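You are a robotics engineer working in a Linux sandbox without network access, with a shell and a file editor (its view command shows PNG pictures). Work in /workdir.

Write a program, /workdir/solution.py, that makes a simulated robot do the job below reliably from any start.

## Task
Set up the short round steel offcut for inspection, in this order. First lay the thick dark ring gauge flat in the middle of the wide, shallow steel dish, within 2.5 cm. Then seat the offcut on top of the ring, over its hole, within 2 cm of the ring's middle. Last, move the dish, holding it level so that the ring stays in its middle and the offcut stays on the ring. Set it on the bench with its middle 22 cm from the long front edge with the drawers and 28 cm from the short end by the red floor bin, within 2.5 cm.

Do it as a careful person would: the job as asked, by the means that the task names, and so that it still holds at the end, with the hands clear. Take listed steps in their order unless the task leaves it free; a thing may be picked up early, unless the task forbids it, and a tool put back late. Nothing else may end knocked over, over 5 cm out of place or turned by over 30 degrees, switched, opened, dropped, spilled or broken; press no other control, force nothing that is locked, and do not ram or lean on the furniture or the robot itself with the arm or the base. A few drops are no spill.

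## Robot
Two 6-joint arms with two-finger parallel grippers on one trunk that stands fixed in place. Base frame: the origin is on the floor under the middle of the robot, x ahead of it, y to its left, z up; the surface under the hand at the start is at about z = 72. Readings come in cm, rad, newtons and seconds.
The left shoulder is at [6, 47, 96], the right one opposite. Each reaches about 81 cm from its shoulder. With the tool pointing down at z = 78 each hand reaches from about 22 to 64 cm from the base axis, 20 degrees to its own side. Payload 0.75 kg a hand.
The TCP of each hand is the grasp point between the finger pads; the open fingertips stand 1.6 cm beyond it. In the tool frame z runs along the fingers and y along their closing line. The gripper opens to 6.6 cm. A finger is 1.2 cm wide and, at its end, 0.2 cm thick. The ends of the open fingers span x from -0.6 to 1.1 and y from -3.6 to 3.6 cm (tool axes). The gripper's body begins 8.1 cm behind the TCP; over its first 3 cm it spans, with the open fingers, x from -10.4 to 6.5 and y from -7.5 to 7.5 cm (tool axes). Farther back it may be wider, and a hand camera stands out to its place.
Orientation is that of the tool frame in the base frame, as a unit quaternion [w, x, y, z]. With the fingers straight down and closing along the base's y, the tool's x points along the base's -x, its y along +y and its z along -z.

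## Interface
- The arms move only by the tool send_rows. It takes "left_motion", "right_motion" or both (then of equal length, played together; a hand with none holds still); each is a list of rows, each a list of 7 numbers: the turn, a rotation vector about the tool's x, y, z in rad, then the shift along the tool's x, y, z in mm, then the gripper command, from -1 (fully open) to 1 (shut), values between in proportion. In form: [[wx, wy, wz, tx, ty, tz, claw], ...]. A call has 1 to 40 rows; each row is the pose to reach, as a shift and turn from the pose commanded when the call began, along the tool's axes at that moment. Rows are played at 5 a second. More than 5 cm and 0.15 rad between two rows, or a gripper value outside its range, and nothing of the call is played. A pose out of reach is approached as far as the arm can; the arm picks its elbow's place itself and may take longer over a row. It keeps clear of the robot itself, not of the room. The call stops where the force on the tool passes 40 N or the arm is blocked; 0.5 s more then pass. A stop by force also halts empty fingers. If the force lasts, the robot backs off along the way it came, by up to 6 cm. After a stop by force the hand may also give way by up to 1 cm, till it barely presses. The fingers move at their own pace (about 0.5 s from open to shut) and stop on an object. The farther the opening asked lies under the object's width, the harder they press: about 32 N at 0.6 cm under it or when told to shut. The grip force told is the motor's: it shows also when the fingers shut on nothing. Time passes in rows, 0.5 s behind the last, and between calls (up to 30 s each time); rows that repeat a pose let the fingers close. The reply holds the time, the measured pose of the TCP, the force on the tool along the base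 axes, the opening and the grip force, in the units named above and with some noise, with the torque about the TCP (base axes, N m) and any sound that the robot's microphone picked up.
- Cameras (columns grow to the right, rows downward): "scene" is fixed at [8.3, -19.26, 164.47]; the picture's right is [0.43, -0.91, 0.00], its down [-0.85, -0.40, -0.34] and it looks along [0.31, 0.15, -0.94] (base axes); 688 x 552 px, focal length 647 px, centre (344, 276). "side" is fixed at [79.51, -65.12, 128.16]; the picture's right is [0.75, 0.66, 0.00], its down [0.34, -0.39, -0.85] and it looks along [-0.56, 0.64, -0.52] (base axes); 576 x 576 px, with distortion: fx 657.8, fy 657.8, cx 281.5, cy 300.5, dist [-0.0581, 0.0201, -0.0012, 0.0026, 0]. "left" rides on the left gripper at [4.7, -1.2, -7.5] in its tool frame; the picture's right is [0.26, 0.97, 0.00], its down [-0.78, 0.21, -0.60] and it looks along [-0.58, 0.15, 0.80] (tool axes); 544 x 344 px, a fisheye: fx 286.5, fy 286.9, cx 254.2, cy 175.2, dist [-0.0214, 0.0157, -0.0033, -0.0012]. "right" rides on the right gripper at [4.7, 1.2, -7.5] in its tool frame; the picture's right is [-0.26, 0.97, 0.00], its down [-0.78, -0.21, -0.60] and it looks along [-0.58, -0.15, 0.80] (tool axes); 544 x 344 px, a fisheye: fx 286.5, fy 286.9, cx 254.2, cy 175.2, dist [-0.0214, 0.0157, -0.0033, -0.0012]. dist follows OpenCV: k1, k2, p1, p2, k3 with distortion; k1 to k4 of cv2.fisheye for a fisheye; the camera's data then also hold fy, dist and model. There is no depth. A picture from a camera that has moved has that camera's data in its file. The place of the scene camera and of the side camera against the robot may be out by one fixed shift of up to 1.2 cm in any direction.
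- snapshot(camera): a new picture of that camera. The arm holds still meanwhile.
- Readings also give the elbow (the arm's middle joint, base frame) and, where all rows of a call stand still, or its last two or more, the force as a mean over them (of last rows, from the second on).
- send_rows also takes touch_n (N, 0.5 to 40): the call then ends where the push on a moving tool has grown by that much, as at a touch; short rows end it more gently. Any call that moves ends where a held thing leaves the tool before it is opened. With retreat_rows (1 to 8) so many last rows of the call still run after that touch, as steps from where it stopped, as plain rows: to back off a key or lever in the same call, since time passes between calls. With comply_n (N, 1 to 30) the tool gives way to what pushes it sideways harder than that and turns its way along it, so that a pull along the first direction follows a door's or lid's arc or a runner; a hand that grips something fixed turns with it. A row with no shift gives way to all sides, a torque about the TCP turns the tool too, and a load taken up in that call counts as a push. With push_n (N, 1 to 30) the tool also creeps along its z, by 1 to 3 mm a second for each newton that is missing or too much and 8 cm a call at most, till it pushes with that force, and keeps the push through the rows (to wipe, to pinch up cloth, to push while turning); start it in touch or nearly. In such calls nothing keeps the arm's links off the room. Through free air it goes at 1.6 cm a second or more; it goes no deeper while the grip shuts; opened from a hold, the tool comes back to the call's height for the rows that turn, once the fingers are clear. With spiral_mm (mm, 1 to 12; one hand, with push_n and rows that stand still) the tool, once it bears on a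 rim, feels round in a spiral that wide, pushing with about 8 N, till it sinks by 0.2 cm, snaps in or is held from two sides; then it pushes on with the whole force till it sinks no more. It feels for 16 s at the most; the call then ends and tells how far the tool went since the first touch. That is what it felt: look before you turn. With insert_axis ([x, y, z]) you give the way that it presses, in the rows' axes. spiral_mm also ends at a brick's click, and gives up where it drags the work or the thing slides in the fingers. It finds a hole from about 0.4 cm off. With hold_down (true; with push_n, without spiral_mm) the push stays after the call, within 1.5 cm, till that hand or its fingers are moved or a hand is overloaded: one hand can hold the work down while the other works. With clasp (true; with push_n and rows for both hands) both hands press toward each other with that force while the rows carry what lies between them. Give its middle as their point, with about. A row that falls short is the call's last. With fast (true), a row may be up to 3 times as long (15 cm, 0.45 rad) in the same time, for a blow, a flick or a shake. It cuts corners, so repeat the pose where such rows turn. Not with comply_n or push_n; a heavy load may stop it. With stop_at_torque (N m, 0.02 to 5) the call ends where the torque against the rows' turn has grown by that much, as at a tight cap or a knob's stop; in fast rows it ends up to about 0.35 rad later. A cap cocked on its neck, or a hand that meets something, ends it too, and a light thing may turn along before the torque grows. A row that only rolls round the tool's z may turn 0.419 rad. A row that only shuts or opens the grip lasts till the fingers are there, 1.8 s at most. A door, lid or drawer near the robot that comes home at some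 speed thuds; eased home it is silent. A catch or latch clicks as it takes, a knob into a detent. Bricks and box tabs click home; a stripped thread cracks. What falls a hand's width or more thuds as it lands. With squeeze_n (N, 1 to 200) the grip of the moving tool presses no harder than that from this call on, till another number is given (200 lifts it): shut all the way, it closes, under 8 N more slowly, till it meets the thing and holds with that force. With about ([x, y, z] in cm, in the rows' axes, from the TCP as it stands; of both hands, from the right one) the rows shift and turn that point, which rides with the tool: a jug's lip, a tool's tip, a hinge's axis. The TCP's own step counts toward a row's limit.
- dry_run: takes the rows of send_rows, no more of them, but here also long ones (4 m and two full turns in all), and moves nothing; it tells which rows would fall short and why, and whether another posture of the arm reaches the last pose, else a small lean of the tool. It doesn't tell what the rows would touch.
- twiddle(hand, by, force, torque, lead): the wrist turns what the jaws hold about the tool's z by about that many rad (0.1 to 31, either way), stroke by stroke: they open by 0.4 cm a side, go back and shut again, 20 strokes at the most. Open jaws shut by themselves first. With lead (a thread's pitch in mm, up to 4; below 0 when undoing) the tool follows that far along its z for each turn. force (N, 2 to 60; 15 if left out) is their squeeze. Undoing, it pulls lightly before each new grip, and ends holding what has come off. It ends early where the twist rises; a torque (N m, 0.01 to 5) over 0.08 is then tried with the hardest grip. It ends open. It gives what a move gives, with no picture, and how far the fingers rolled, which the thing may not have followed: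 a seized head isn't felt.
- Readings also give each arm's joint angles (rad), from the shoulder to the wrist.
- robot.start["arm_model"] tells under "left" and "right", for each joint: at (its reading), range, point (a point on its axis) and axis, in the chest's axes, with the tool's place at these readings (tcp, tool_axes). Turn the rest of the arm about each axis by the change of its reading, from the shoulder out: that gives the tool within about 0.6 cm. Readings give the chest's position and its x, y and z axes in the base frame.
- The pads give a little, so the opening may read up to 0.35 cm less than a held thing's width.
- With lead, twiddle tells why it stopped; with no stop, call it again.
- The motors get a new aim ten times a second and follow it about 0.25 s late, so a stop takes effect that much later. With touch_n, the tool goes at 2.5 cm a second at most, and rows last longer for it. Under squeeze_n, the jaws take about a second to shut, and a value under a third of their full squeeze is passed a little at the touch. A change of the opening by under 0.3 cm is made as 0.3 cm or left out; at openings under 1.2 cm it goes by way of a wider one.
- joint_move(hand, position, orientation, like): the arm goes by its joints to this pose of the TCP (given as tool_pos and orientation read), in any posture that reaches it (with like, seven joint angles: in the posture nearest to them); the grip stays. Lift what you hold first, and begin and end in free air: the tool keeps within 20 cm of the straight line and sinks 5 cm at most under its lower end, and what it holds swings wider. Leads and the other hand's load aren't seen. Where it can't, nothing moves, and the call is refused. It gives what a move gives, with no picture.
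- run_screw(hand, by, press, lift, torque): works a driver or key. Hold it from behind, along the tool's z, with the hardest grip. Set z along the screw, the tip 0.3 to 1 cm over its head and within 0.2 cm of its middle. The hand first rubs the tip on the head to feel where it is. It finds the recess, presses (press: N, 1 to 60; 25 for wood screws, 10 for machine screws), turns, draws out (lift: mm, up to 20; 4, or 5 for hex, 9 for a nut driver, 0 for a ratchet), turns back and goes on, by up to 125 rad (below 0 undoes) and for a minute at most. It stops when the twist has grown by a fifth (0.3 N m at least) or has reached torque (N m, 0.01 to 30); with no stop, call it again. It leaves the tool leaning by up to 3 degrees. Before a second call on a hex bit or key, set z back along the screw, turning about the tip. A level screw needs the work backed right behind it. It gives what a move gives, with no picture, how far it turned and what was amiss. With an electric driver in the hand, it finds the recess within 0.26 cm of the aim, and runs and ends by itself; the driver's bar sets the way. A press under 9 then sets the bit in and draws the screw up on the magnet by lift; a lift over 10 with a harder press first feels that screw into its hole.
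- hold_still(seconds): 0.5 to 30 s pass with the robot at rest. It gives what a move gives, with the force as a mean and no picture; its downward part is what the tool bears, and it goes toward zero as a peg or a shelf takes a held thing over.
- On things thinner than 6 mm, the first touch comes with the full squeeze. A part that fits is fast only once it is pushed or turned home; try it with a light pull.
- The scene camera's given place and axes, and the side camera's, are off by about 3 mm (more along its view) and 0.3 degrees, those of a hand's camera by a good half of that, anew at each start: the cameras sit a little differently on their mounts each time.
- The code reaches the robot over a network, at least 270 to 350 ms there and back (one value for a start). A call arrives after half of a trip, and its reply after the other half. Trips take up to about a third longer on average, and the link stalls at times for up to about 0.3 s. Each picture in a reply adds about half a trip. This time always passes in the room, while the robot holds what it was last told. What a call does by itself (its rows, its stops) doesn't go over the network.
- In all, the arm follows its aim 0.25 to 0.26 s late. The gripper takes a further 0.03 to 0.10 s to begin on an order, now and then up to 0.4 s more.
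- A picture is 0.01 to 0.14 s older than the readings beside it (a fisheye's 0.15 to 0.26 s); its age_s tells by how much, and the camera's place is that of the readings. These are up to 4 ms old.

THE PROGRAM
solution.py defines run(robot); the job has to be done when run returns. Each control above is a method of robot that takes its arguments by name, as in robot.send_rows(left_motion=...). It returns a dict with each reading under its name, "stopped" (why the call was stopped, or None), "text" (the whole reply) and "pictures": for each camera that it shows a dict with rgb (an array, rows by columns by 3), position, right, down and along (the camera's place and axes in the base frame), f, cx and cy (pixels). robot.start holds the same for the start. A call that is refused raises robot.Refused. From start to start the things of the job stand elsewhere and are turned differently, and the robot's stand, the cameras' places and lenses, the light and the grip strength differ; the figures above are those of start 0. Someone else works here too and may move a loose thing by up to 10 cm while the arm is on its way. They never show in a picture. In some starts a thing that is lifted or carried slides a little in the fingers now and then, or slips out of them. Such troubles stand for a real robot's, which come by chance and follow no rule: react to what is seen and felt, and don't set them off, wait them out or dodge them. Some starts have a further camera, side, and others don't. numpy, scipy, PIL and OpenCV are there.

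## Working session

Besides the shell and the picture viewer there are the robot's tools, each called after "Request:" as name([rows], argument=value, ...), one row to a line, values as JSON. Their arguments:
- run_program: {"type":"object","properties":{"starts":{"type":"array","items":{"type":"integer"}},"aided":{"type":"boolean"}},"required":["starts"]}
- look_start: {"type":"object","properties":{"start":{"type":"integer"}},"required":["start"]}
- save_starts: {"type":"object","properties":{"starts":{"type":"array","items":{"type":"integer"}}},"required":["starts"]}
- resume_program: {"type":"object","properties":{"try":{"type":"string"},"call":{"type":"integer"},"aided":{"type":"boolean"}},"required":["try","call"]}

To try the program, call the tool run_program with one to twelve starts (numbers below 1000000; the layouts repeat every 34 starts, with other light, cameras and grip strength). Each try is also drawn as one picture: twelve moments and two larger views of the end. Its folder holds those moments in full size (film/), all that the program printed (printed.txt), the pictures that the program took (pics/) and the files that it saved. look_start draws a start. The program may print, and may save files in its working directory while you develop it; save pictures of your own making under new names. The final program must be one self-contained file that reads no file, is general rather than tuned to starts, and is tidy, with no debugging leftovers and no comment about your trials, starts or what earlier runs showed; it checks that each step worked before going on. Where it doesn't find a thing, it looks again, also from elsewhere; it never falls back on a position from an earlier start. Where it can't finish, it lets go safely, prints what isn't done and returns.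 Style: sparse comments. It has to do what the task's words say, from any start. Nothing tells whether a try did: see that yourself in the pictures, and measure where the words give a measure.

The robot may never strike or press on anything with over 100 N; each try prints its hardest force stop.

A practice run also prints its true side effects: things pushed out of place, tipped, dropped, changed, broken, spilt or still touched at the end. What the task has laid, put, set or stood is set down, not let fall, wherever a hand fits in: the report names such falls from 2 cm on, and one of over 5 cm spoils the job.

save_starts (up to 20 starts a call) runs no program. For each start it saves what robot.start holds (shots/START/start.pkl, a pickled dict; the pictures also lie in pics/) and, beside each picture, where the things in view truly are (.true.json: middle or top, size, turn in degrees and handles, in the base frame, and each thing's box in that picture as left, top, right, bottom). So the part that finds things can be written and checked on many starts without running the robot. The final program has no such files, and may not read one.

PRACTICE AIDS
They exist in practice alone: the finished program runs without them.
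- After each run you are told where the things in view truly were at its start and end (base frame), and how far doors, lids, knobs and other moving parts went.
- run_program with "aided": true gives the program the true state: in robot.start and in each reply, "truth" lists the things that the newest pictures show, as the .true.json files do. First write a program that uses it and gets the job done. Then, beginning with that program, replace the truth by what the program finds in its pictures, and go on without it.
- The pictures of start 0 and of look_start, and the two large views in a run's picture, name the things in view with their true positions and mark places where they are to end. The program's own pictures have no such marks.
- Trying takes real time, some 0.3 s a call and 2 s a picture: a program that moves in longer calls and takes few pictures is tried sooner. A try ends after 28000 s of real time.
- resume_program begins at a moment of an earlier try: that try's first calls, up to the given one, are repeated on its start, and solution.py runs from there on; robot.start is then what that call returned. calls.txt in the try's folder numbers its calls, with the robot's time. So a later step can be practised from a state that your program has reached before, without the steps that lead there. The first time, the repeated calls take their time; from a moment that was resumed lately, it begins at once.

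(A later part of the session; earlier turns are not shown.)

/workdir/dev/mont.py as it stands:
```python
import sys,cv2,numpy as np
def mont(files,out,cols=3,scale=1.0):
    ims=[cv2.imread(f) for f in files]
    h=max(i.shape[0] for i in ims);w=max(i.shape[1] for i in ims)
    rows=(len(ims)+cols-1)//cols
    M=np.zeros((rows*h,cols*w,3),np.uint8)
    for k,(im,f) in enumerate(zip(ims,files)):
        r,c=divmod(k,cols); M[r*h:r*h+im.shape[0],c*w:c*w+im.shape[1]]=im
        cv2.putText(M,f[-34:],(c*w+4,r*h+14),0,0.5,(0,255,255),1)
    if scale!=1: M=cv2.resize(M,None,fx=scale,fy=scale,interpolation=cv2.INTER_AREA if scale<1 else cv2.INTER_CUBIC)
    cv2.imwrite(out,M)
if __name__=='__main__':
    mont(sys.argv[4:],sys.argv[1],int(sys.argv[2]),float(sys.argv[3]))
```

Request:
run_program(starts=[1], aided=true)

```text
start 1: the program ran to its end; ended at 39 s after 32 calls; force stops 0; side effects: none; picture: runs/004_start1/film.png
truly, at the start (base frame, cm): thread ring gauge middle [47.8, -19.4, 73.2], turned -96.0 degrees; steel parts dish middle [33.6, -35.8, 74.1], turned -101.0 degrees; steel offcut middle [27.5, -16.7, 72.7], turned 180.0 degrees; steel bench top top [49.0, -65.0, 72.0], turned -180.0 degrees; green start button middle [61.6, -46.0, 79.1], slid to -0.0 (shut 0.0, open 0.4); black stop button middle [61.6, -52.5, 79.1], slid to -0.0 (shut 0.0, open 0.4); outfeed switch middle [61.6, -39.0, 79.7], turned to 0.0 degrees (shut 0.0, open 60.0); blue reset button middle [61.6, -59.0, 79.1], slid to -0.0 (shut 0.0, open 0.4); infeed switch middle [61.6, -32.0, 79.7], turned to 0.0 degrees (shut 0.0, open 60.0); bolt middle [49.0, -3.6, 72.9], turned 180.0 degrees; red emergency stop middle [63.0, -66.3, 80.9], slid to 0.0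 (shut 0.0, open 0.6); white jog dies button middle [71.5, -46.0, 79.1], slid to -0.0 (shut 0.0, open 0.4); grey jog pusher button middle [71.5, -52.5, 79.1], slid to -0.0 (shut 0.0, open 0.4); work lamp switch middle [71.5, -39.0, 79.7], turned to 60.0 degrees (shut 0.0, open 60.0); yellow zero button middle [71.5, -59.0, 79.1], slid to -0.0 (shut 0.0, open 0.4); coolant pump switch middle [71.5, -32.0, 79.7], turned to 60.0 degrees (shut 0.0, open 60.0)
truly, at the end (base frame, cm): thread ring gauge middle [47.8, -19.4, 73.2], turned -96.0 degrees; steel parts dish middle [26.6, -42.3, 74.1], turned -99.0 degrees; steel offcut middle [27.5, -16.7, 72.7], turned 180.0 degrees; steel bench top top [49.0, -65.0, 72.0], turned -180.0 degrees; bolt middle [49.0, -3.6, 72.9], turned 180.0 degrees; infeed switch middle [61.6, -32.0, 79.7], turned to 0.0 degrees (shut 0.0, open 60.0); oil can middle [71.0, 26.0, 81.3], turned -172.0 degrees; outfeed switch middle [61.6, -39.0, 79.7], turned to 0.0 degrees (shut 0.0, open 60.0); bronze drive nut middle [66.0, -15.0, 74.0], turned 180.0 degrees; bronze drive nut middle [65.0, -7.0, 74.0], turned -160.0 degrees
truly, parts that move: green start button slides from 0 (shut) to 4 (open) mm: -0 at the start, -0 to -0 on the way, -0 at the end; black stop button slides from 0 (shut) to 4 (open) mm: -0 at the start, -0 to -0 on the way, -0 at the end; outfeed switch turns from 0 (shut) to 60 (open) degrees: 0 at the start, 0 to 0 on the way, 0 at the end; blue reset button slides from 0 (shut) to 4 (open) mm: -0 at the start, -0 to -0 on the way, -0 at the end; infeed switch turns from 0 (shut) to 60 (open) degrees: 0 at the start, 0 to 0 on the way, 0 at the end; red emergency stop slides from 0 (shut) to 6 (open) mm: 0 at the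 start, 0 to 0 on the way, 0 at the end; white jog dies button slides from 0 (shut) to 4 (open) mm: -0 at the start, -0 to -0 on the way, -0 at the end; grey jog pusher button slides from 0 (shut) to 4 (open) mm: -0 at the start, -0 to -0 on the way, -0 at the end
ped', 'text', 'taken', 'truth', 'pictures']
snap side 0.9 ['stopped', 'text', 'taken', 'truth', 'pictures']
right cmd [ 31.6 -35.8  92. ] err [ 0.02 -0.15  0.35] [ 0.1 -0.5 -0.2] F [0.7, -1.2, 6.8] None [] clock 9.7 real 1.2
snap right 1.0 ['stopped', 'text', 'taken', 'truth', 'pictures']
right cmd [ 31.6 -35.8  86. ] err [ 0.14 -0.11  0.34] [ 0.1 -0.6 -0.2] F [1.2, -0.3, 7.3] None [] clock 11.9 real 0.9
snap right 1.1 ['stopped', 'text', 'taken', 'truth', 'pictures']
right cmd [ 31.6 -35.8  81. ] err [ 0.26 -0.05  0.26] [ 0.  -0.5 -0.1] F [3.1, 1.4, 7.6] None [] clock 14.0 real 1.5
snap right 1.2 ['stopped', 'text', 'taken', 'truth', 'pictures']
snap scene 0.8 ['stopped', 'text', 'taken', 'truth', 'pictures']
snap side 1.1 ['stopped', 'text', 'taken', 'truth', 'pictures']
right cmd [ 31.6 -35.8  90. ] err [-0.48 -0.37 -0.86] [-0.8  1.3 -0.2] F [1.1, -0.2, -10.7] None [] clock 17.4 real 1.5
right cmd [ 45.8 -19.4  88. ] err [ 0.06 -0.46  0.12] [-0.3 -0.1 -0.1] F [-14.7, -11.7, -0.4] None [] clock 20.2 real 2.0
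snap right 1.4 ['stopped', 'text', 'taken', 'truth', 'pictures']
right cmd [ 45.8 -19.4  82. ] err [ 0.45 -0.2   0.36] [-0.2 -0.5 -0.1] F [3.3, 1.4, 6.4] None [] clock 22.4 real 1.4
snap right 1.1 ['stopped', 'text', 'taken', 'truth', 'pictures']
right cmd [ 45.8 -19.4  78. ] err [ 0.5  -0.16  0.31] [-0.2 -0.3 -0.1] F [2.7, 0.6, 5.3] None [] clock 24.5 real 1.3
snap right 0.9 ['stopped', 'text', 'taken', 'truth', 'pictures']
snap scene 1.0 ['stopped', 'text', 'taken', 'truth', 'pictures']
snap side 1.2 ['stopped', 'text', 'taken', 'truth', 'pictures']
right cmd [ 45.8 -19.4  90. ] err [-0.3  -0.56 -1.96] [-1.8  1.8  0. ] F [0.6, -1.6, -9.1] None [] clock 28.1 real 1.6
right cmd [ 25.5 -16.7  88. ] err [ 0.22 -0.45 -1.01] [-1.8  0.6 -0.2] F [7.7, 11.2, -4.6] None [] clock 30.7 real 1.8
snap right 1.3 ['stopped', 'text', 'taken', 'truth', 'pictures']
right cmd [ 25.5 -16.7  82. ] err [ 0.38 -0.1   0.23] [-0.2 -0.5 -0.2] F [2.1, 1.7, 6.7] None [] clock 32.9 real 1.3
snap right 1.1 ['stopped', 'text', 'taken', 'truth', 'pictures']
right cmd [ 25.5 -16.7  77. ] err [ 0.51 -0.11  0.12] [-0.2 -0.6 -0.2] F [0.2, 3.2, 5.8] None [] clock 35.0 real 1.5
snap right 1.0 ['stopped', 'text', 'taken', 'truth', 'pictures']
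snap scene 0.9 ['stopped', 'text', 'taken', 'truth', 'pictures']
snap side 1.2 ['stopped', 'text', 'taken', 'truth', 'pictures']
right cmd [ 25.5 -16.7  90. ] err [ 0.01 -0.59 -1.27] [-2.2  0.5 -0.1] F [0.3, -0.1, -10.1] None [] clock 38.8 real 1.8
```

```bash
cd /workdir; ls runs/004_start1 runs/004_start1/pics; cat runs/004_start1/calls.txt | head -8; head -c 1500 runs/004_start1/printed.txt; python3 dev/mont.py dev/m1.png 3 1 runs/004_start1/pics/*right.png
```

```text
runs/004_start1:
calls.txt
film
film.png
log.pkl
pics
printed.txt
solution.py

runs/004_start1/pics:
000_left.json
000_left.png
000_right.json
000_right.png
000_scene.json
000_scene.png
000_side.json
000_side.png
002_left.json
002_left.png
005_scene.json
005_scene.png
006_side.json
006_side.png
008_right.json
008_right.png
011_right.json
011_right.png
013_right.json
013_right.png
014_scene.json
014_scene.png
015_side.json
015_side.png
019_right.json
019_right.png
021_right.json
021_right.png
023_right.json
023_right.png
024_scene.json
024_scene.png
025_side.json
025_side.png
029_right.json
029_right.png
031_right.json
031_right.png
033_right.json
033_right.png
034_scene.json
034_scene.png
035_side.json
035_side.png
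1 4.3 s send_rows
2 4.6 s snapshot
3 6.5 s send_rows
4 6.8 s snapshot
5 7.3 s snapshot
6 9.7 s send_rows
7 10.1 s snapshot
8 11.9 s send_rows
/workdir/runs/004_start1 True ['Refused', 'start']
left cmd [35. 45. 95.] err [-0.02 -0.28 -0.27] [-1.3  0.5  0. ] F [12.4, -1.4, 3.0] None [] clock 4.3 real 2.6
snap left 1.1 ['stopped', 'text', 'taken', 'truth', 'pictures']
taken
['stopped', 'text', 'taken', 'truth', 'pictures']
right cmd [ 35. -50.  95.] err [-0.02 -0.01  0.47] [ 0.  -0.5 -0.2] F [0.2, 0.3, 6.8] None [] clock 6.5 real 1.0
snap scene 0.9 ['stopped', 'text', 'taken', 'truth', 'pictures']
snap side 0.9 ['stopped', 'text', 'taken', 'truth', 'pictures']
right cmd [ 31.6 -35.8  92. ] err [ 0.02 -0.15  0.35] [ 0.1 -0.5 -0.2] F [0.7, -1.2, 6.8] None [] clock 9.7 real 1.2
snap right 1.0 ['stopped', 'text', 'taken', 'truth', 'pictures']
right cmd [ 31.6 -35.8  86. ] err [ 0.14 -0.11  0.34] [ 0.1 -0.6 -0.2] F [1.2, -0.3, 7.3] None [] clock 11.9 real 0.9
snap right 1.1 ['stopped', 'text', 'taken', 'truth', 'pictures']
right cmd [ 31.6 -35.8  81. ] err [ 0.26 -0.05  0.26] [ 0.  -0.5 -0.1] F [3.1, 1.4, 7.6] None [] clock 14.0 real 1.5
snap right 1.2 ['stopped', 'text', 'taken', 'truth', 'pictures']
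snap scene 0.8 ['stopped', 'text', 'taken', 'truth', 'pictures']
snap side 1.1 ['stopped', 'text', 'taken', 'truth', 'pictures']
right cmd [ 31.6 -35.8  90. ] err [-0.48 -0.37 -0.86] [-0.8  1.3 -0.2] F [1.1, -0.2, -10.7] None [] clock 17.4 real 1.5
right cmd [ 45.8 -19.4  88. ] err [ 0.06 -0.46  0.12] [-0.3 -0.1 -0.1] F [-14.7, -11.7, -0.4] None [] clock 20.2 real 2.0
snap right 1.4 ['stopped', 'text', 'taken', 'truth', 'pict
```

View /workdir/dev/m1.png

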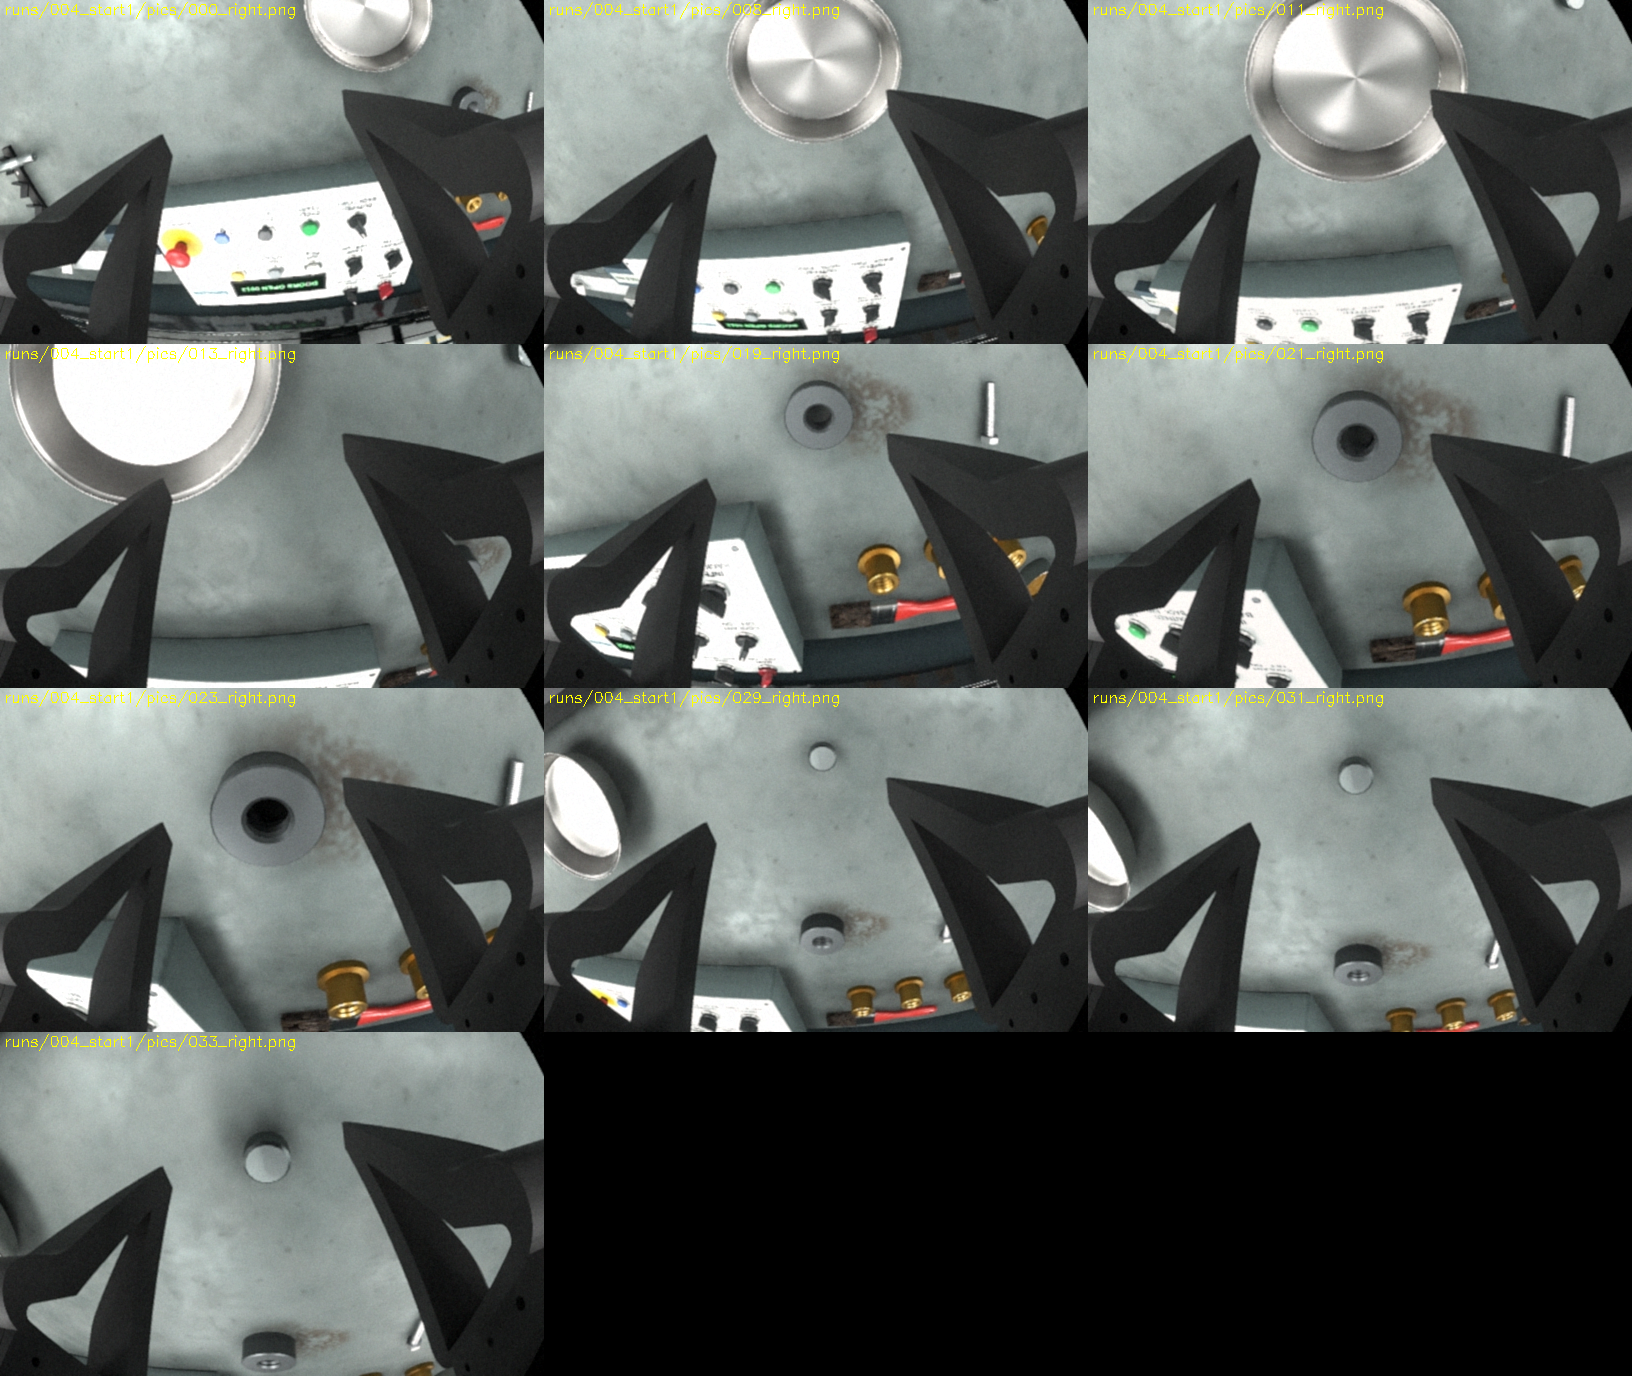

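```bash
cd /workdir; cat > dev/util.py <<'E'
import pickle,json,glob,os,numpy as np,cv2
from scipy.spatial.transform import Rotation as Rot
def load(i):
    s=pickle.load(open(f'/workdir/shots/{i}/start.pkl','rb'))
    T={}
    for f in glob.glob(f'/workdir/shots/{i}/pics/*.true.json'):
        for t in json.load(open(f))['things']:
            T.setdefault(t['name'],t)
    return s,T
def project(c,P):
    P=np.asarray(P,float)-c['position']
    x,y,z=P@c['right'],P@c['down'],P@c['along']
    fy=c.get('fy',c['f'])
    if c.get('model')=='fisheye':
        r=np.hypot(x,y)+1e-9;t=np.arctan2(r,z);k=c['dist'];t2=t*t
        s=t*(1+t2*(k[0]+t2*(k[1]+t2*(k[2]+t2*k[3]))))/r
        a,b=x*s,y*s
    else:
        a,b=x/z,y/z
        if 'dist' in c:
            k1,k2,p1,p2,k3=c['dist'];r2=a*a+b*b;s=1+r2*(k1+r2*(k2+r2*k3))
            a,b=a*s+2*p1*a*b+p2*(r2+2*a*a),b*s+p1*(r2+2*b*b)+2*p2*a*b
    return np.stack([c['cx']+c['f']*a,c['cy']+fy*b],-1)
def ortho(c,x0,x1,y0,y1,z,res):
    X,Y=np.meshgrid(np.arange(x1,x0,-res),np.arange(y1,y0,-res),indexing='ij')
    uv=project(c,np.stack([X,Y,np.full_like(X,z)],-1)).astype(np.float32)
    return cv2.remap(c['rgb'],uv[...,0],uv[...,1],cv2.INTER_CUBIC)
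def save(f,im): cv2.imwrite(f,im[...,::-1] if im.ndim==3 else im)
def grid(ims,cols):
    h=max(i.shape[0] for i in ims);w=max(i.shape[1] for i in ims)
    M=np.zeros(((len(ims)+cols-1)//cols*h,cols*w,3),np.uint8)
    for k,im in enumerate(ims):
        if im.ndim==2: im=np.dstack([im]*3)
        r,c=divmod(k,cols);M[r*h:r*h+im.shape[0],c*w:c*w+im.shape[1]]=im
    return M
E
cat > dev/t1.py <<'E'
from util import *
ims=[]
for name,z,w in(('steel offcut',73.4,4),('thread ring gauge',74.4,5)):
  for i in range(40):
    s,T=load(i);c=T[name]['centre']
    im=ortho(s['pictures']['scene'],c[0]-w,c[0]+w,c[1]-w,c[1]+w,z,w/60)[:120,:120].copy()
    cv2.circle(im,(60,60),1,(255,0,0),-1);cv2.putText(im,str(i),(2,12),0,0.4,(255,255,0))
    ims.append(im)
save('m1.png',grid(ims,10))
E
cd dev; python3 t1.py
```

```text
(no output)
```

View /workdir/dev/m1.png

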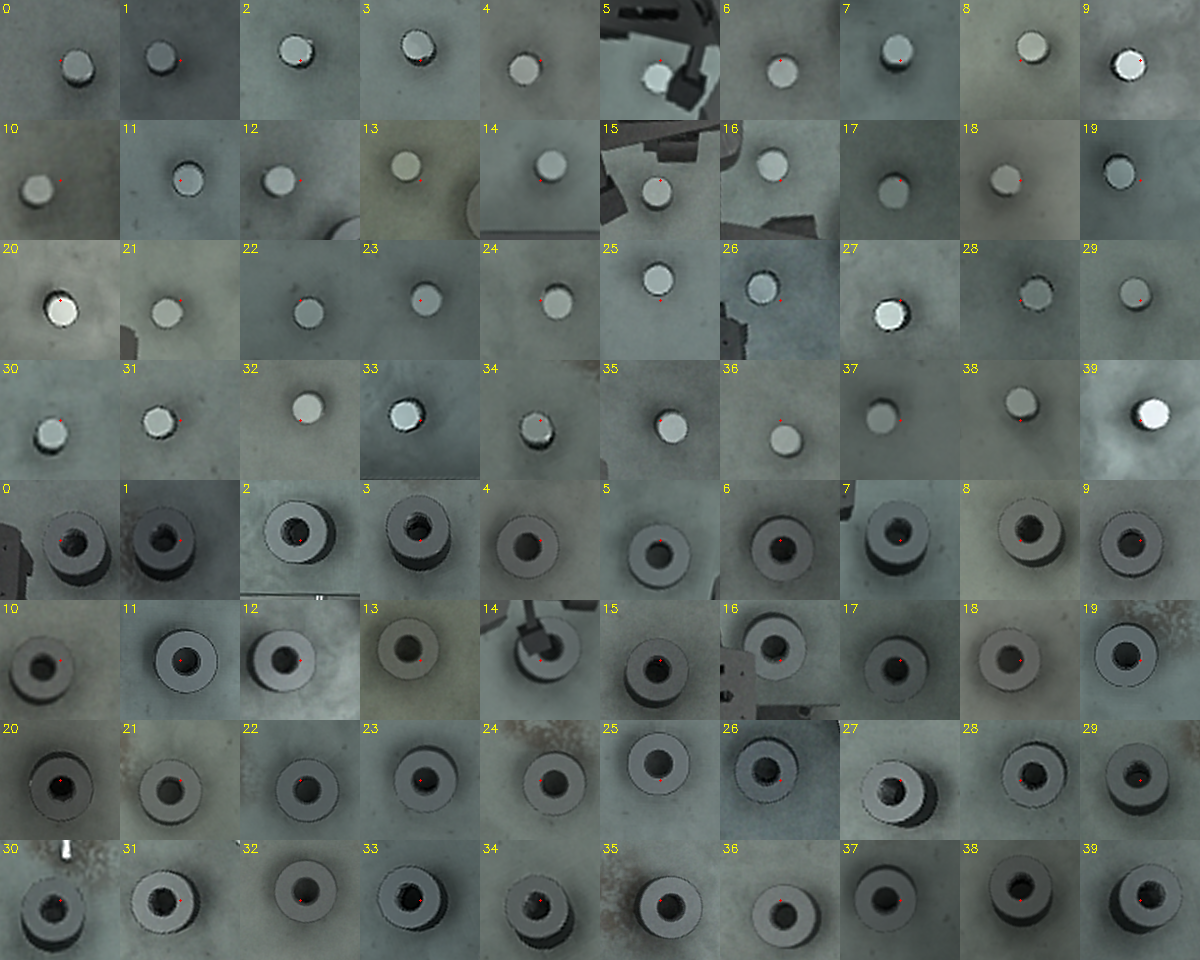

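```bash
cd /workdir/dev; cat > t2.py <<'E'
from util import *
L=pickle.load(open('../runs/004_start1/log.pkl','rb'))
P=[(e[1],e[2]['pictures'][e[1]]) for e in L if e[0]=='snap']
print([p[0] for p in P])
def hp(c):
    g=ortho(c,14,64,-55,5,72,0.125).astype(np.float32).mean(2)
    g=np.log(g+10)
    h=cv2.GaussianBlur(g,(0,0),1.2)-cv2.GaussianBlur(g,(0,0),6)
    return np.clip(128+h*2500,0,255).astype(np.uint8)
save('m1.png',grid([hp(P[k][1]) for k in (1,2,3,4,8,9,13,14)],4))
E
python3 t2.py
```

```text
['left', 'scene', 'side', 'right', 'right', 'right', 'scene', 'side', 'right', 'right', 'right', 'scene', 'side', 'right', 'right', 'right', 'scene', 'side']
```

View /workdir/dev/m1.png

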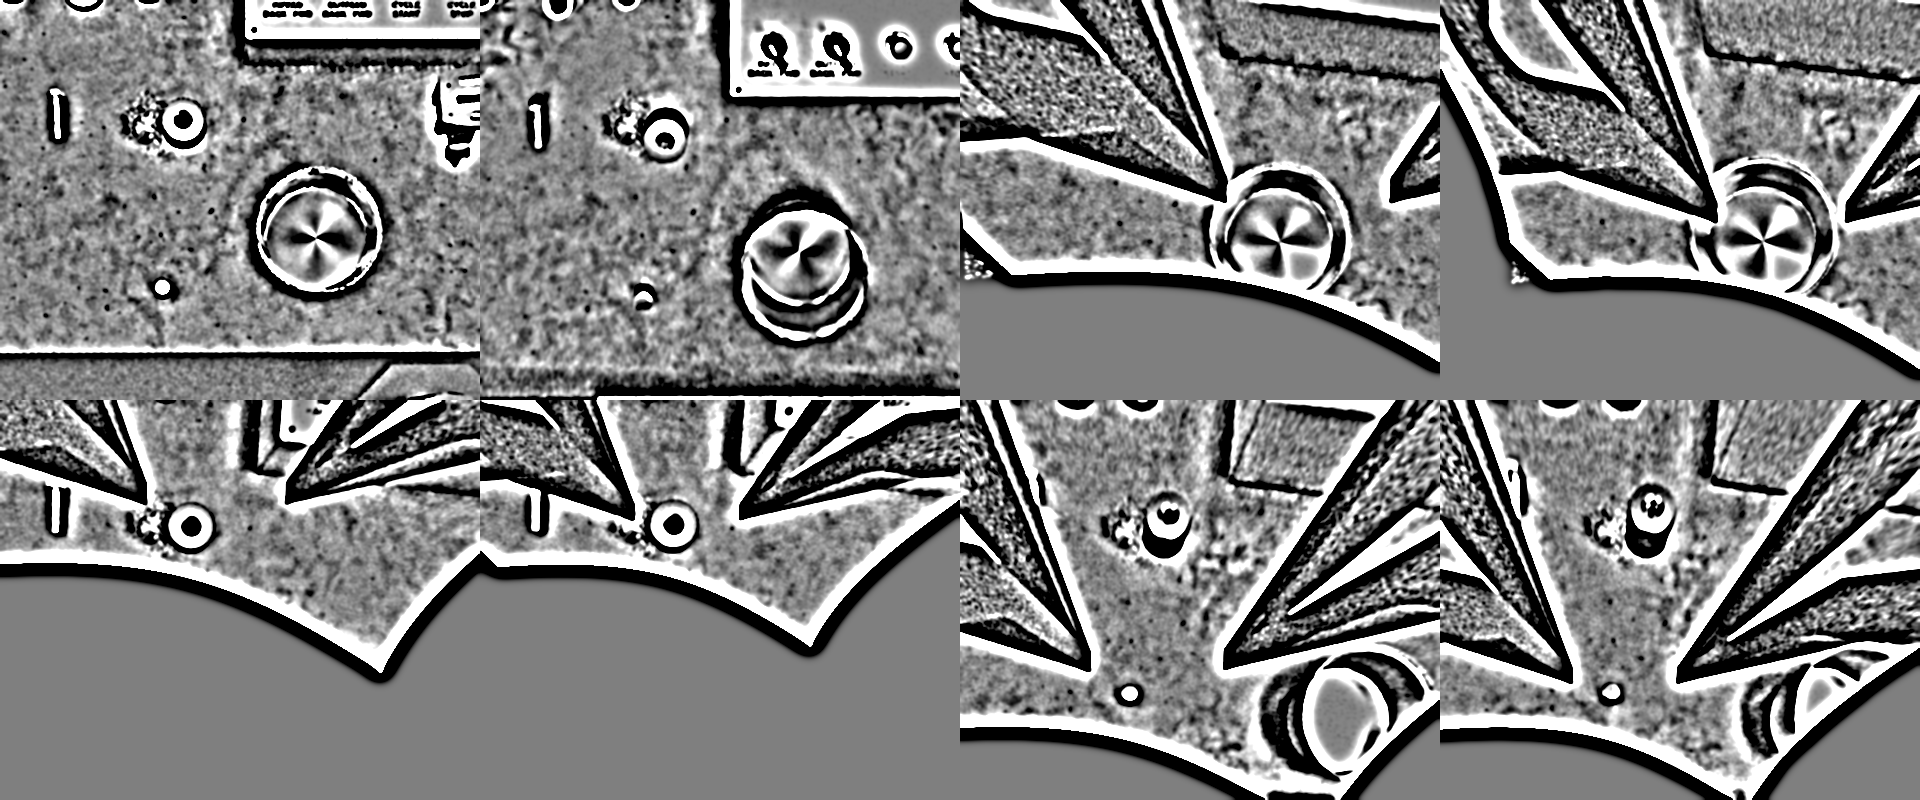

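```bash
cd /workdir/dev; cat > reg.py <<'E'
from util import *
from scipy.optimize import least_squares
from scipy.ndimage import map_coordinates
Z=72.0
def rays(c,uv):
    a=(uv[...,0]-c['cx'])/c['f'];b=(uv[...,1]-c['cy'])/c.get('fy',c['f'])
    if c.get('model')=='fisheye':
        r=np.hypot(a,b)+1e-9;t=r.copy();k=c['dist']
        for _ in range(6):
            t2=t*t;t=r/(1+t2*(k[0]+t2*(k[1]+t2*(k[2]+t2*k[3]))))
        d=np.stack([a/r*np.sin(t),b/r*np.sin(t),np.cos(t)],-1)
    else: d=np.stack([a,b,np.ones_like(a)],-1)
    return d@np.array([c['right'],c['down'],c['along']])
def hit(c,uv,z):
    d=rays(c,uv);return c['position']+d*((z-c['position'][2])/d[...,2:])
def moved(c,e,piv):
    R=Rot.from_rotvec(e[:3]).as_matrix();c=dict(c)
    c['position']=piv+e[3:]+R@(c['position']-piv)
    for k in('right','down','along'):c[k]=R@c[k]
    return c
def blur(a,s): return cv2.GaussianBlur(a,(0,0),s)
def benchmask(c):
    rgb=blur(c['rgb'].astype(np.float32),1.0);g=np.log(rgb.mean(2)+8)
    gr=np.hypot(cv2.Sobel(g,cv2.CV_32F,1,0),cv2.Sobel(g,cv2.CV_32F,0,1))/8
    bad=(gr>0.035)|(rgb.max(2)>245)
    if c.get('model')=='fisheye': bad|=rgb.mean(2)<70
    return 1-cv2.dilate(bad.astype(np.uint8),np.ones((5,5),np.uint8))
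def tex(c,x0,y0,nx,ny,res,s1=0.15,s2=0.6):
    if 'ok' not in c:
        c['ok']=benchmask(c).astype(np.float32);c['g']=np.log(blur(c['rgb'].astype(np.float32).mean(2),0.6)+8)
    X,Y=np.meshgrid(x0+res*np.arange(nx),y0+res*np.arange(ny),indexing='ij')
    P=np.stack([X,Y,np.full_like(X,Z)],-1)
    uv=project(c,P).astype(np.float32)
    g=cv2.remap(c['g'],uv[...,0],uv[...,1],cv2.INTER_LINEAR)
    m=cv2.remap(c['ok'],uv[...,0],uv[...,1],cv2.INTER_LINEAR)>0.99
    d=P-c['position'];m&=(-d[...,2]/np.linalg.norm(d,axis=-1)>0.4)&(d@c['along']>0)
    m=m.astype(np.float32)
    f=lambda s:blur(g*m,s/res)/(blur(m,s/res)+1e-4)
    h=(f(s1)-f(s2))*m
    h/=np.sqrt(blur(h*h,2/res)/(blur(m,2/res)+1e-4)+1e-6)
    return np.clip(h,-3,3).astype(np.float32),m
RES=0.15;X0,Y0,NX,NY=5,-80,530,900
def register(c,M,piv,e0=None,verbose=False):
    Mh,Mm=M
    e=np.zeros(6) if e0 is None else e0.copy()
    rng=np.random.default_rng(0)
    for it,(half,srch) in enumerate(((16,40),(16,10),(14,5),(14,3))):
        cc=moved(c,e,piv)
        n=380;i0=int((cc['position'][0]-X0)/RES)-n//2+60;j0=int((cc['position'][1]-Y0)/RES)-n//2
        h,m=tex(cc,X0+i0*RES,Y0+j0*RES,n,n,RES);c['ok']=cc['ok'];c['g']=cc['g']
        pts=[];S=[]
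        for i in range(half,n-half,half):
            for j in range(half,n-half,half):
                I,J=i0+i,j0+j;k=half+srch
                if I<k or J<k or I+k>=NX or J+k>=NY: continue
                mm=m[i-half:i+half+1,j-half:j+half+1]
                if mm.mean()<0.6 or Mm[I-half:I+half+1,J-half:J+half+1].mean()<0.4: continue
                t=h[i-half:i+half+1,j-half:j+half+1]
                s=cv2.matchTemplate(Mh[I-k:I+k+1,J-k:J+k+1],t,cv2.TM_CCORR)/mm.size
                pts.append([X0+I*RES,Y0+J*RES,Z]);S.append(s)
        if len(pts)<5: return None
        pts=np.array(pts);S=np.array(S);uv=project(cc,pts)
        def shift(d): return (hit(moved(c,e+d,piv),uv,Z)-pts)[:,:2]/RES
        J=np.stack([shift(1e-3*v)/1e-3 for v in np.eye(6)],-1)
        pk=np.array([np.unravel_index(s.argmax(),s.shape) for s in S],float);val=S.max((1,2))
        if it==0:
            sig=np.array([.05,.05,.05,1,1,1])
            Sb=np.array([np.maximum(blur(s,1.0),0)**2 for s in S])
            N=len(pts);best=[]
            for _ in range(600):
                k=rng.choice(N,3,replace=False,p=val**4/np.sum(val**4))
                A=J[k].reshape(6,6)*sig;b=(pk[k]-srch).ravel()
                d=sig*np.linalg.solve(A.T@A+2*np.eye(6),A.T@b)
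                if np.abs(d/sig).max()>3.2: continue
                q=np.clip(np.rint(J@d+srch).astype(int),0,2*srch)
                best.append((Sb[np.arange(N),q[:,0],q[:,1]].sum(),d))
            if not best: return None
            d=max(best,key=lambda b:b[0])[1]
        else: d=np.zeros(6)
        for k,(s,p) in enumerate(zip(S,pk.astype(int))):
            for ax in(0,1):
                if 0<p[ax]<2*srch:
                    u=np.eye(2,dtype=int)[ax];a,b_,cc_=s[tuple(p-u)],s[tuple(p)],s[tuple(p+u)]
                    pk[k,ax]+=0.5*(a-cc_)/(a-2*b_+cc_-1e-9)
        sig=np.array([.06,.06,.06,1.5,1.5,1.5])
        for sc in ((4,2) if it<2 else (1.5,0.8)):
            r=least_squares(lambda d:np.r_[((shift(d)-(pk-srch))*np.clip(val,0,1)[:,None]**.5).ravel()/sc,0.5*(e+d)/sig],d,loss='arctan',x_scale=sig)
            d=r.x
        res=np.linalg.norm(shift(d)-(pk-srch),axis=1)
        e=e+d
        if verbose: print(it,len(pts),(res<1.5).sum(),np.round(np.degrees(e[:3]),1),np.round(e[3:],2),np.round(np.median(val),2))
    return e,len(pts),int((res<1.2).sum()),float(np.median(val))
if __name__=='__main__':
    import time
    for i in range(20):
        s,T=load(i);M=tex(s['pictures']['scene'],X0,Y0,NX,NY,RES)
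        for h in('left','right'):
            t=time.time()
            r=register(s['pictures'][h],M,np.array(s[h+'_tool_pos']))
            print(i,h,r and (np.round(np.degrees(r[0][:3]),1),np.round(r[0][3:],2),r[1:3],round(r[3],2)),round(time.time()-t,1))
E
python3 reg.py
```

```text
0 left (array([-0.9, -0.3, -3. ]), array([-0.5 , -0.98,  0.14]), (260, 192), 0.48) 0.3
0 right (array([-1.1, -3.1, -0.1]), array([-0.14, -0.89,  0.21]), (153, 127), 0.5) 0.2
1 left (array([2.7, 1.6, 1.1]), array([ 0.57,  2.16, -0.02]), (264, 212), 0.56) 0.3
1 right (array([-2.2,  1.2,  4. ]), array([ 0.46,  1.4 , -0.37]), (150, 105), 0.49) 0.2
2 left (array([-3.1,  1.8,  0.4]), array([ 0.71,  0.27, -0.47]), (325, 205), 0.39) 0.3
2 right (array([1.2, 0.7, 1. ]), array([ 1.07, -0.12, -0.84]), (103, 36), 0.22) 0.2
3 left (array([ 0.9,  1.1, -1.1]), array([1.23, 0.63, 0.41]), (253, 194), 0.5) 0.3
3 right (array([ 3.2, -2.1, -0.1]), array([0.58, 0.66, 0.36]), (207, 155), 0.48) 0.2
4 left (array([ 0.4, -1.2, -2.2]), array([-1.01,  1.13,  0.48]), (285, 178), 0.37) 0.3
4 right (array([-2.6, -2.9,  5.9]), array([-0.27,  0.83, -0.12]), (190, 72), 0.21) 0.2
5 left (array([-1.2, -2.3, -2.3]), array([-1.47, -0.49, -0.09]), (226, 152), 0.42) 0.3
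5 right (array([ 3.1,  0.7, -0.7]), array([-1.13,  0.51, -0.12]), (171, 111), 0.42) 0.2
6 left (array([-2.6,  0.5, -0.8]), array([-1.26, -0.46,  0.08]), (287, 188), 0.46) 0.3
6 right (array([-1.2,  0.2, -0.8]), array([-0.22, -0.41, -0.03]), (121, 34), 0.18) 0.2
7 left (array([ 3.2, -3.6, -0.2]), array([ 1.14,  0.5 , -0.72]), (204, 111), 0.31) 0.2
7 right (array([ 0.6,  2. , -1.9]), array([0.8 , 0.12, 0.22]), (196, 138), 0.49) 0.2
8 left (array([-0.7, -0.8,  1.5]), array([ 0.79, -1.05,  0.04]), (243, 207), 0.57) 0.3
8 right (array([ 0.2,  0.3, -1.7]), array([ 0.94, -0.89, -0.13]), (182, 117), 0.36) 0.2
9 left (array([ 0.6, -1.4,  2.3]), array([-0.25,  0.75,  0.01]), (233, 155), 0.43) 0.3
9 right (array([-0.3,  0.5,  2.7]), array([-0.23,  0.81,  0.28]), (195, 106), 0.31) 0.2
10 left (array([-0.8, -1.3,  4. ]), array([-1.05,  1.88,  0.39]), (40, 30), 0.37) 0.1
10 right (array([-1.7, -1. ,  3.5]), array([-0.34,  1.23, -0.02]), (142, 102), 0.48) 0.2
11 left (array([ 2. ,  1.1, -0.2]), array([0.3 , 0.13, 0.17]), (267, 216), 0.51) 0.3
11 right (array([0.4, 1.8, 2.8]), array([ 0.08, -0.42, -0.27]), (181, 103), 0.33) 0.2
12 left (array([ 0.7, -4.5,  0.2]), array([-0.23,  0.9 ,  0.02]), (209, 96), 0.29) 0.2
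12 right (array([ 4. , -0.9, -1.5]), array([-0.06,  1.65,  0.26]), (94, 60), 0.32) 0.2
13 left (array([ 1.6, -1.9,  1.6]), array([ 1.36,  1.1 , -0.58]), (294, 227), 0.5) 0.3
13 right (array([-2.6, -3.8,  2. ]), array([ 1.45,  1.38, -0.3 ]), (188, 79), 0.24) 0.2
14 left (array([ 1.1, -2.5, -2.7]), array([ 1.42, -0.56,  0.41]), (224, 101), 0.2) 0.3
14 right (array([ 4. , -1. ,  3.4]), array([ 0.92, -0.24,  0.14]), (182, 136), 0.54) 0.2
15 left (array([-0.2, -3. ,  0.7]), array([-0.9 , -0.24,  0.3 ]), (191, 58), 0.18) 0.2
15 right (array([0. , 2.2, 5.1]), array([-0.19,  0.23, -0.08]), (151, 95), 0.33) 0.2
16 left (array([ 3.5, -2. ,  0.7]), array([ 1.57,  0.9 , -0.24]), (238, 172), 0.42) 0.3
16 right (array([-5.8, -3. ,  4.2]), array([ 1.25, -0.02,  0.16]), (156, 115), 0.44) 0.2
17 left (array([0.8, 1.1, 1. ]), array([-0.58,  0.99,  0.15]), (283, 169), 0.33) 0.3
17 right (array([-3.6, -0.5,  4.2]), array([-0.49,  0.33,  0.06]), (145, 71), 0.33) 0.2
18 left (array([ 1.8, -1.3,  2. ]), array([0.33, 1.26, 0.03]), (208, 97), 0.28) 0.3
18 right (array([ 2.3,  4.1, -2.2]), array([0.89, 2.2 , 1.04]), (173, 44), 0.24) 0.3
19 left (array([-3.5, -1.6,  1.6]), array([-0.27, -0.  ,  0.13]), (304, 219), 0.47) 0.3
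19 right (array([-4.2,  0.2,  4.1]), array([ 0.51,  0.8 , -0.52]), (198, 86), 0.27) 0.2
```

```bash
cd /workdir/dev; cat > t3.py <<'E'
from reg import *
L=pickle.load(open('../runs/004_start1/log.pkl','rb'))
M=None;last={};out=[]
for e in L:
    if e[0]=='move': last=e[4]
    if e[0]=='snap':
        c=e[2]['pictures'][e[1]]
        if e[1]=='scene' and M is None: M=tex(c,X0,Y0,NX,NY,RES)
        if e[1]=='right':
            p=np.array(last['right_tool_pos'])
            r=register(c,M,p)
            print(p,r and (np.round(np.degrees(r[0][:3]),1),np.round(r[0][3:],2),r[1:3],round(r[3],2)))
            out.append((moved(c,r[0],p),{t['name']:t for t in e[2]['truth']}))
pickle.dump(out,open('o3.pkl','wb'))
ims=[]
for k,name,zs,w in ((0,'steel parts dish',(76.2,72.2),9),(1,'steel parts dish',(76.2,72.2),9),(4,'thread ring gauge',(74.4,),4),(5,'thread ring gauge',(74.4,),4),(7,'steel offcut',(73.4,),4),(8,'steel offcut',(73.4,),4)):
    c,T=out[k];p=np.array(T[name]['centre'])+[.4,1.3,0]
    for z in zs:
        im=ortho(c,p[0]-w,p[0]+w,p[1]-w,p[1]+w,z,w/225)[:450,:450].copy()
        for t in range(0,450,int(round(225/w))): im[t,220:230]=(255,0,0);im[220:230,t]=(255,0,0)
        ims.append(im)
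save('m1.png',grid(ims,4))
E
python3 t3.py
```

```text
[ 31.62 -35.95  92.35] (array([-2.3,  0.3,  4.6]), array([ 0.64,  1.2 , -0.32]), (180, 128), 0.48)
[ 31.74 -35.91  86.34] (array([-2.1,  0.3,  5. ]), array([ 0.59,  1.29, -0.28]), (162, 112), 0.42)
[ 31.86 -35.85  81.26] (array([-1.6,  0.6,  5.4]), array([ 0.61,  1.31, -0.26]), (110, 63), 0.3)
[ 45.86 -19.86  88.12] (array([-2.3, -0.1,  4.4]), array([ 0.52,  1.27, -0.24]), (144, 81), 0.36)
[ 46.25 -19.6   82.36] (array([-2.3,  0. ,  4.5]), array([ 0.5 ,  1.35, -0.16]), (119, 63), 0.35)
[ 46.3  -19.56  78.31] (array([-2.3,  0.1,  4.8]), array([ 0.45,  1.38, -0.2 ]), (99, 50), 0.33)
[ 25.72 -17.15  86.99] (array([-2.2, -0.3,  4.9]), array([ 0.87,  1.17, -0.08]), (196, 89), 0.25)
[ 25.88 -16.8   82.23] (array([-2. , -0.4,  5. ]), array([ 0.76,  1.21, -0.14]), (174, 67), 0.2)
[ 26.01 -16.81  77.12] (array([-0.6,  0.3,  5.6]), array([ 0.61,  1.05, -0.03]), (119, 39), 0.18)
```

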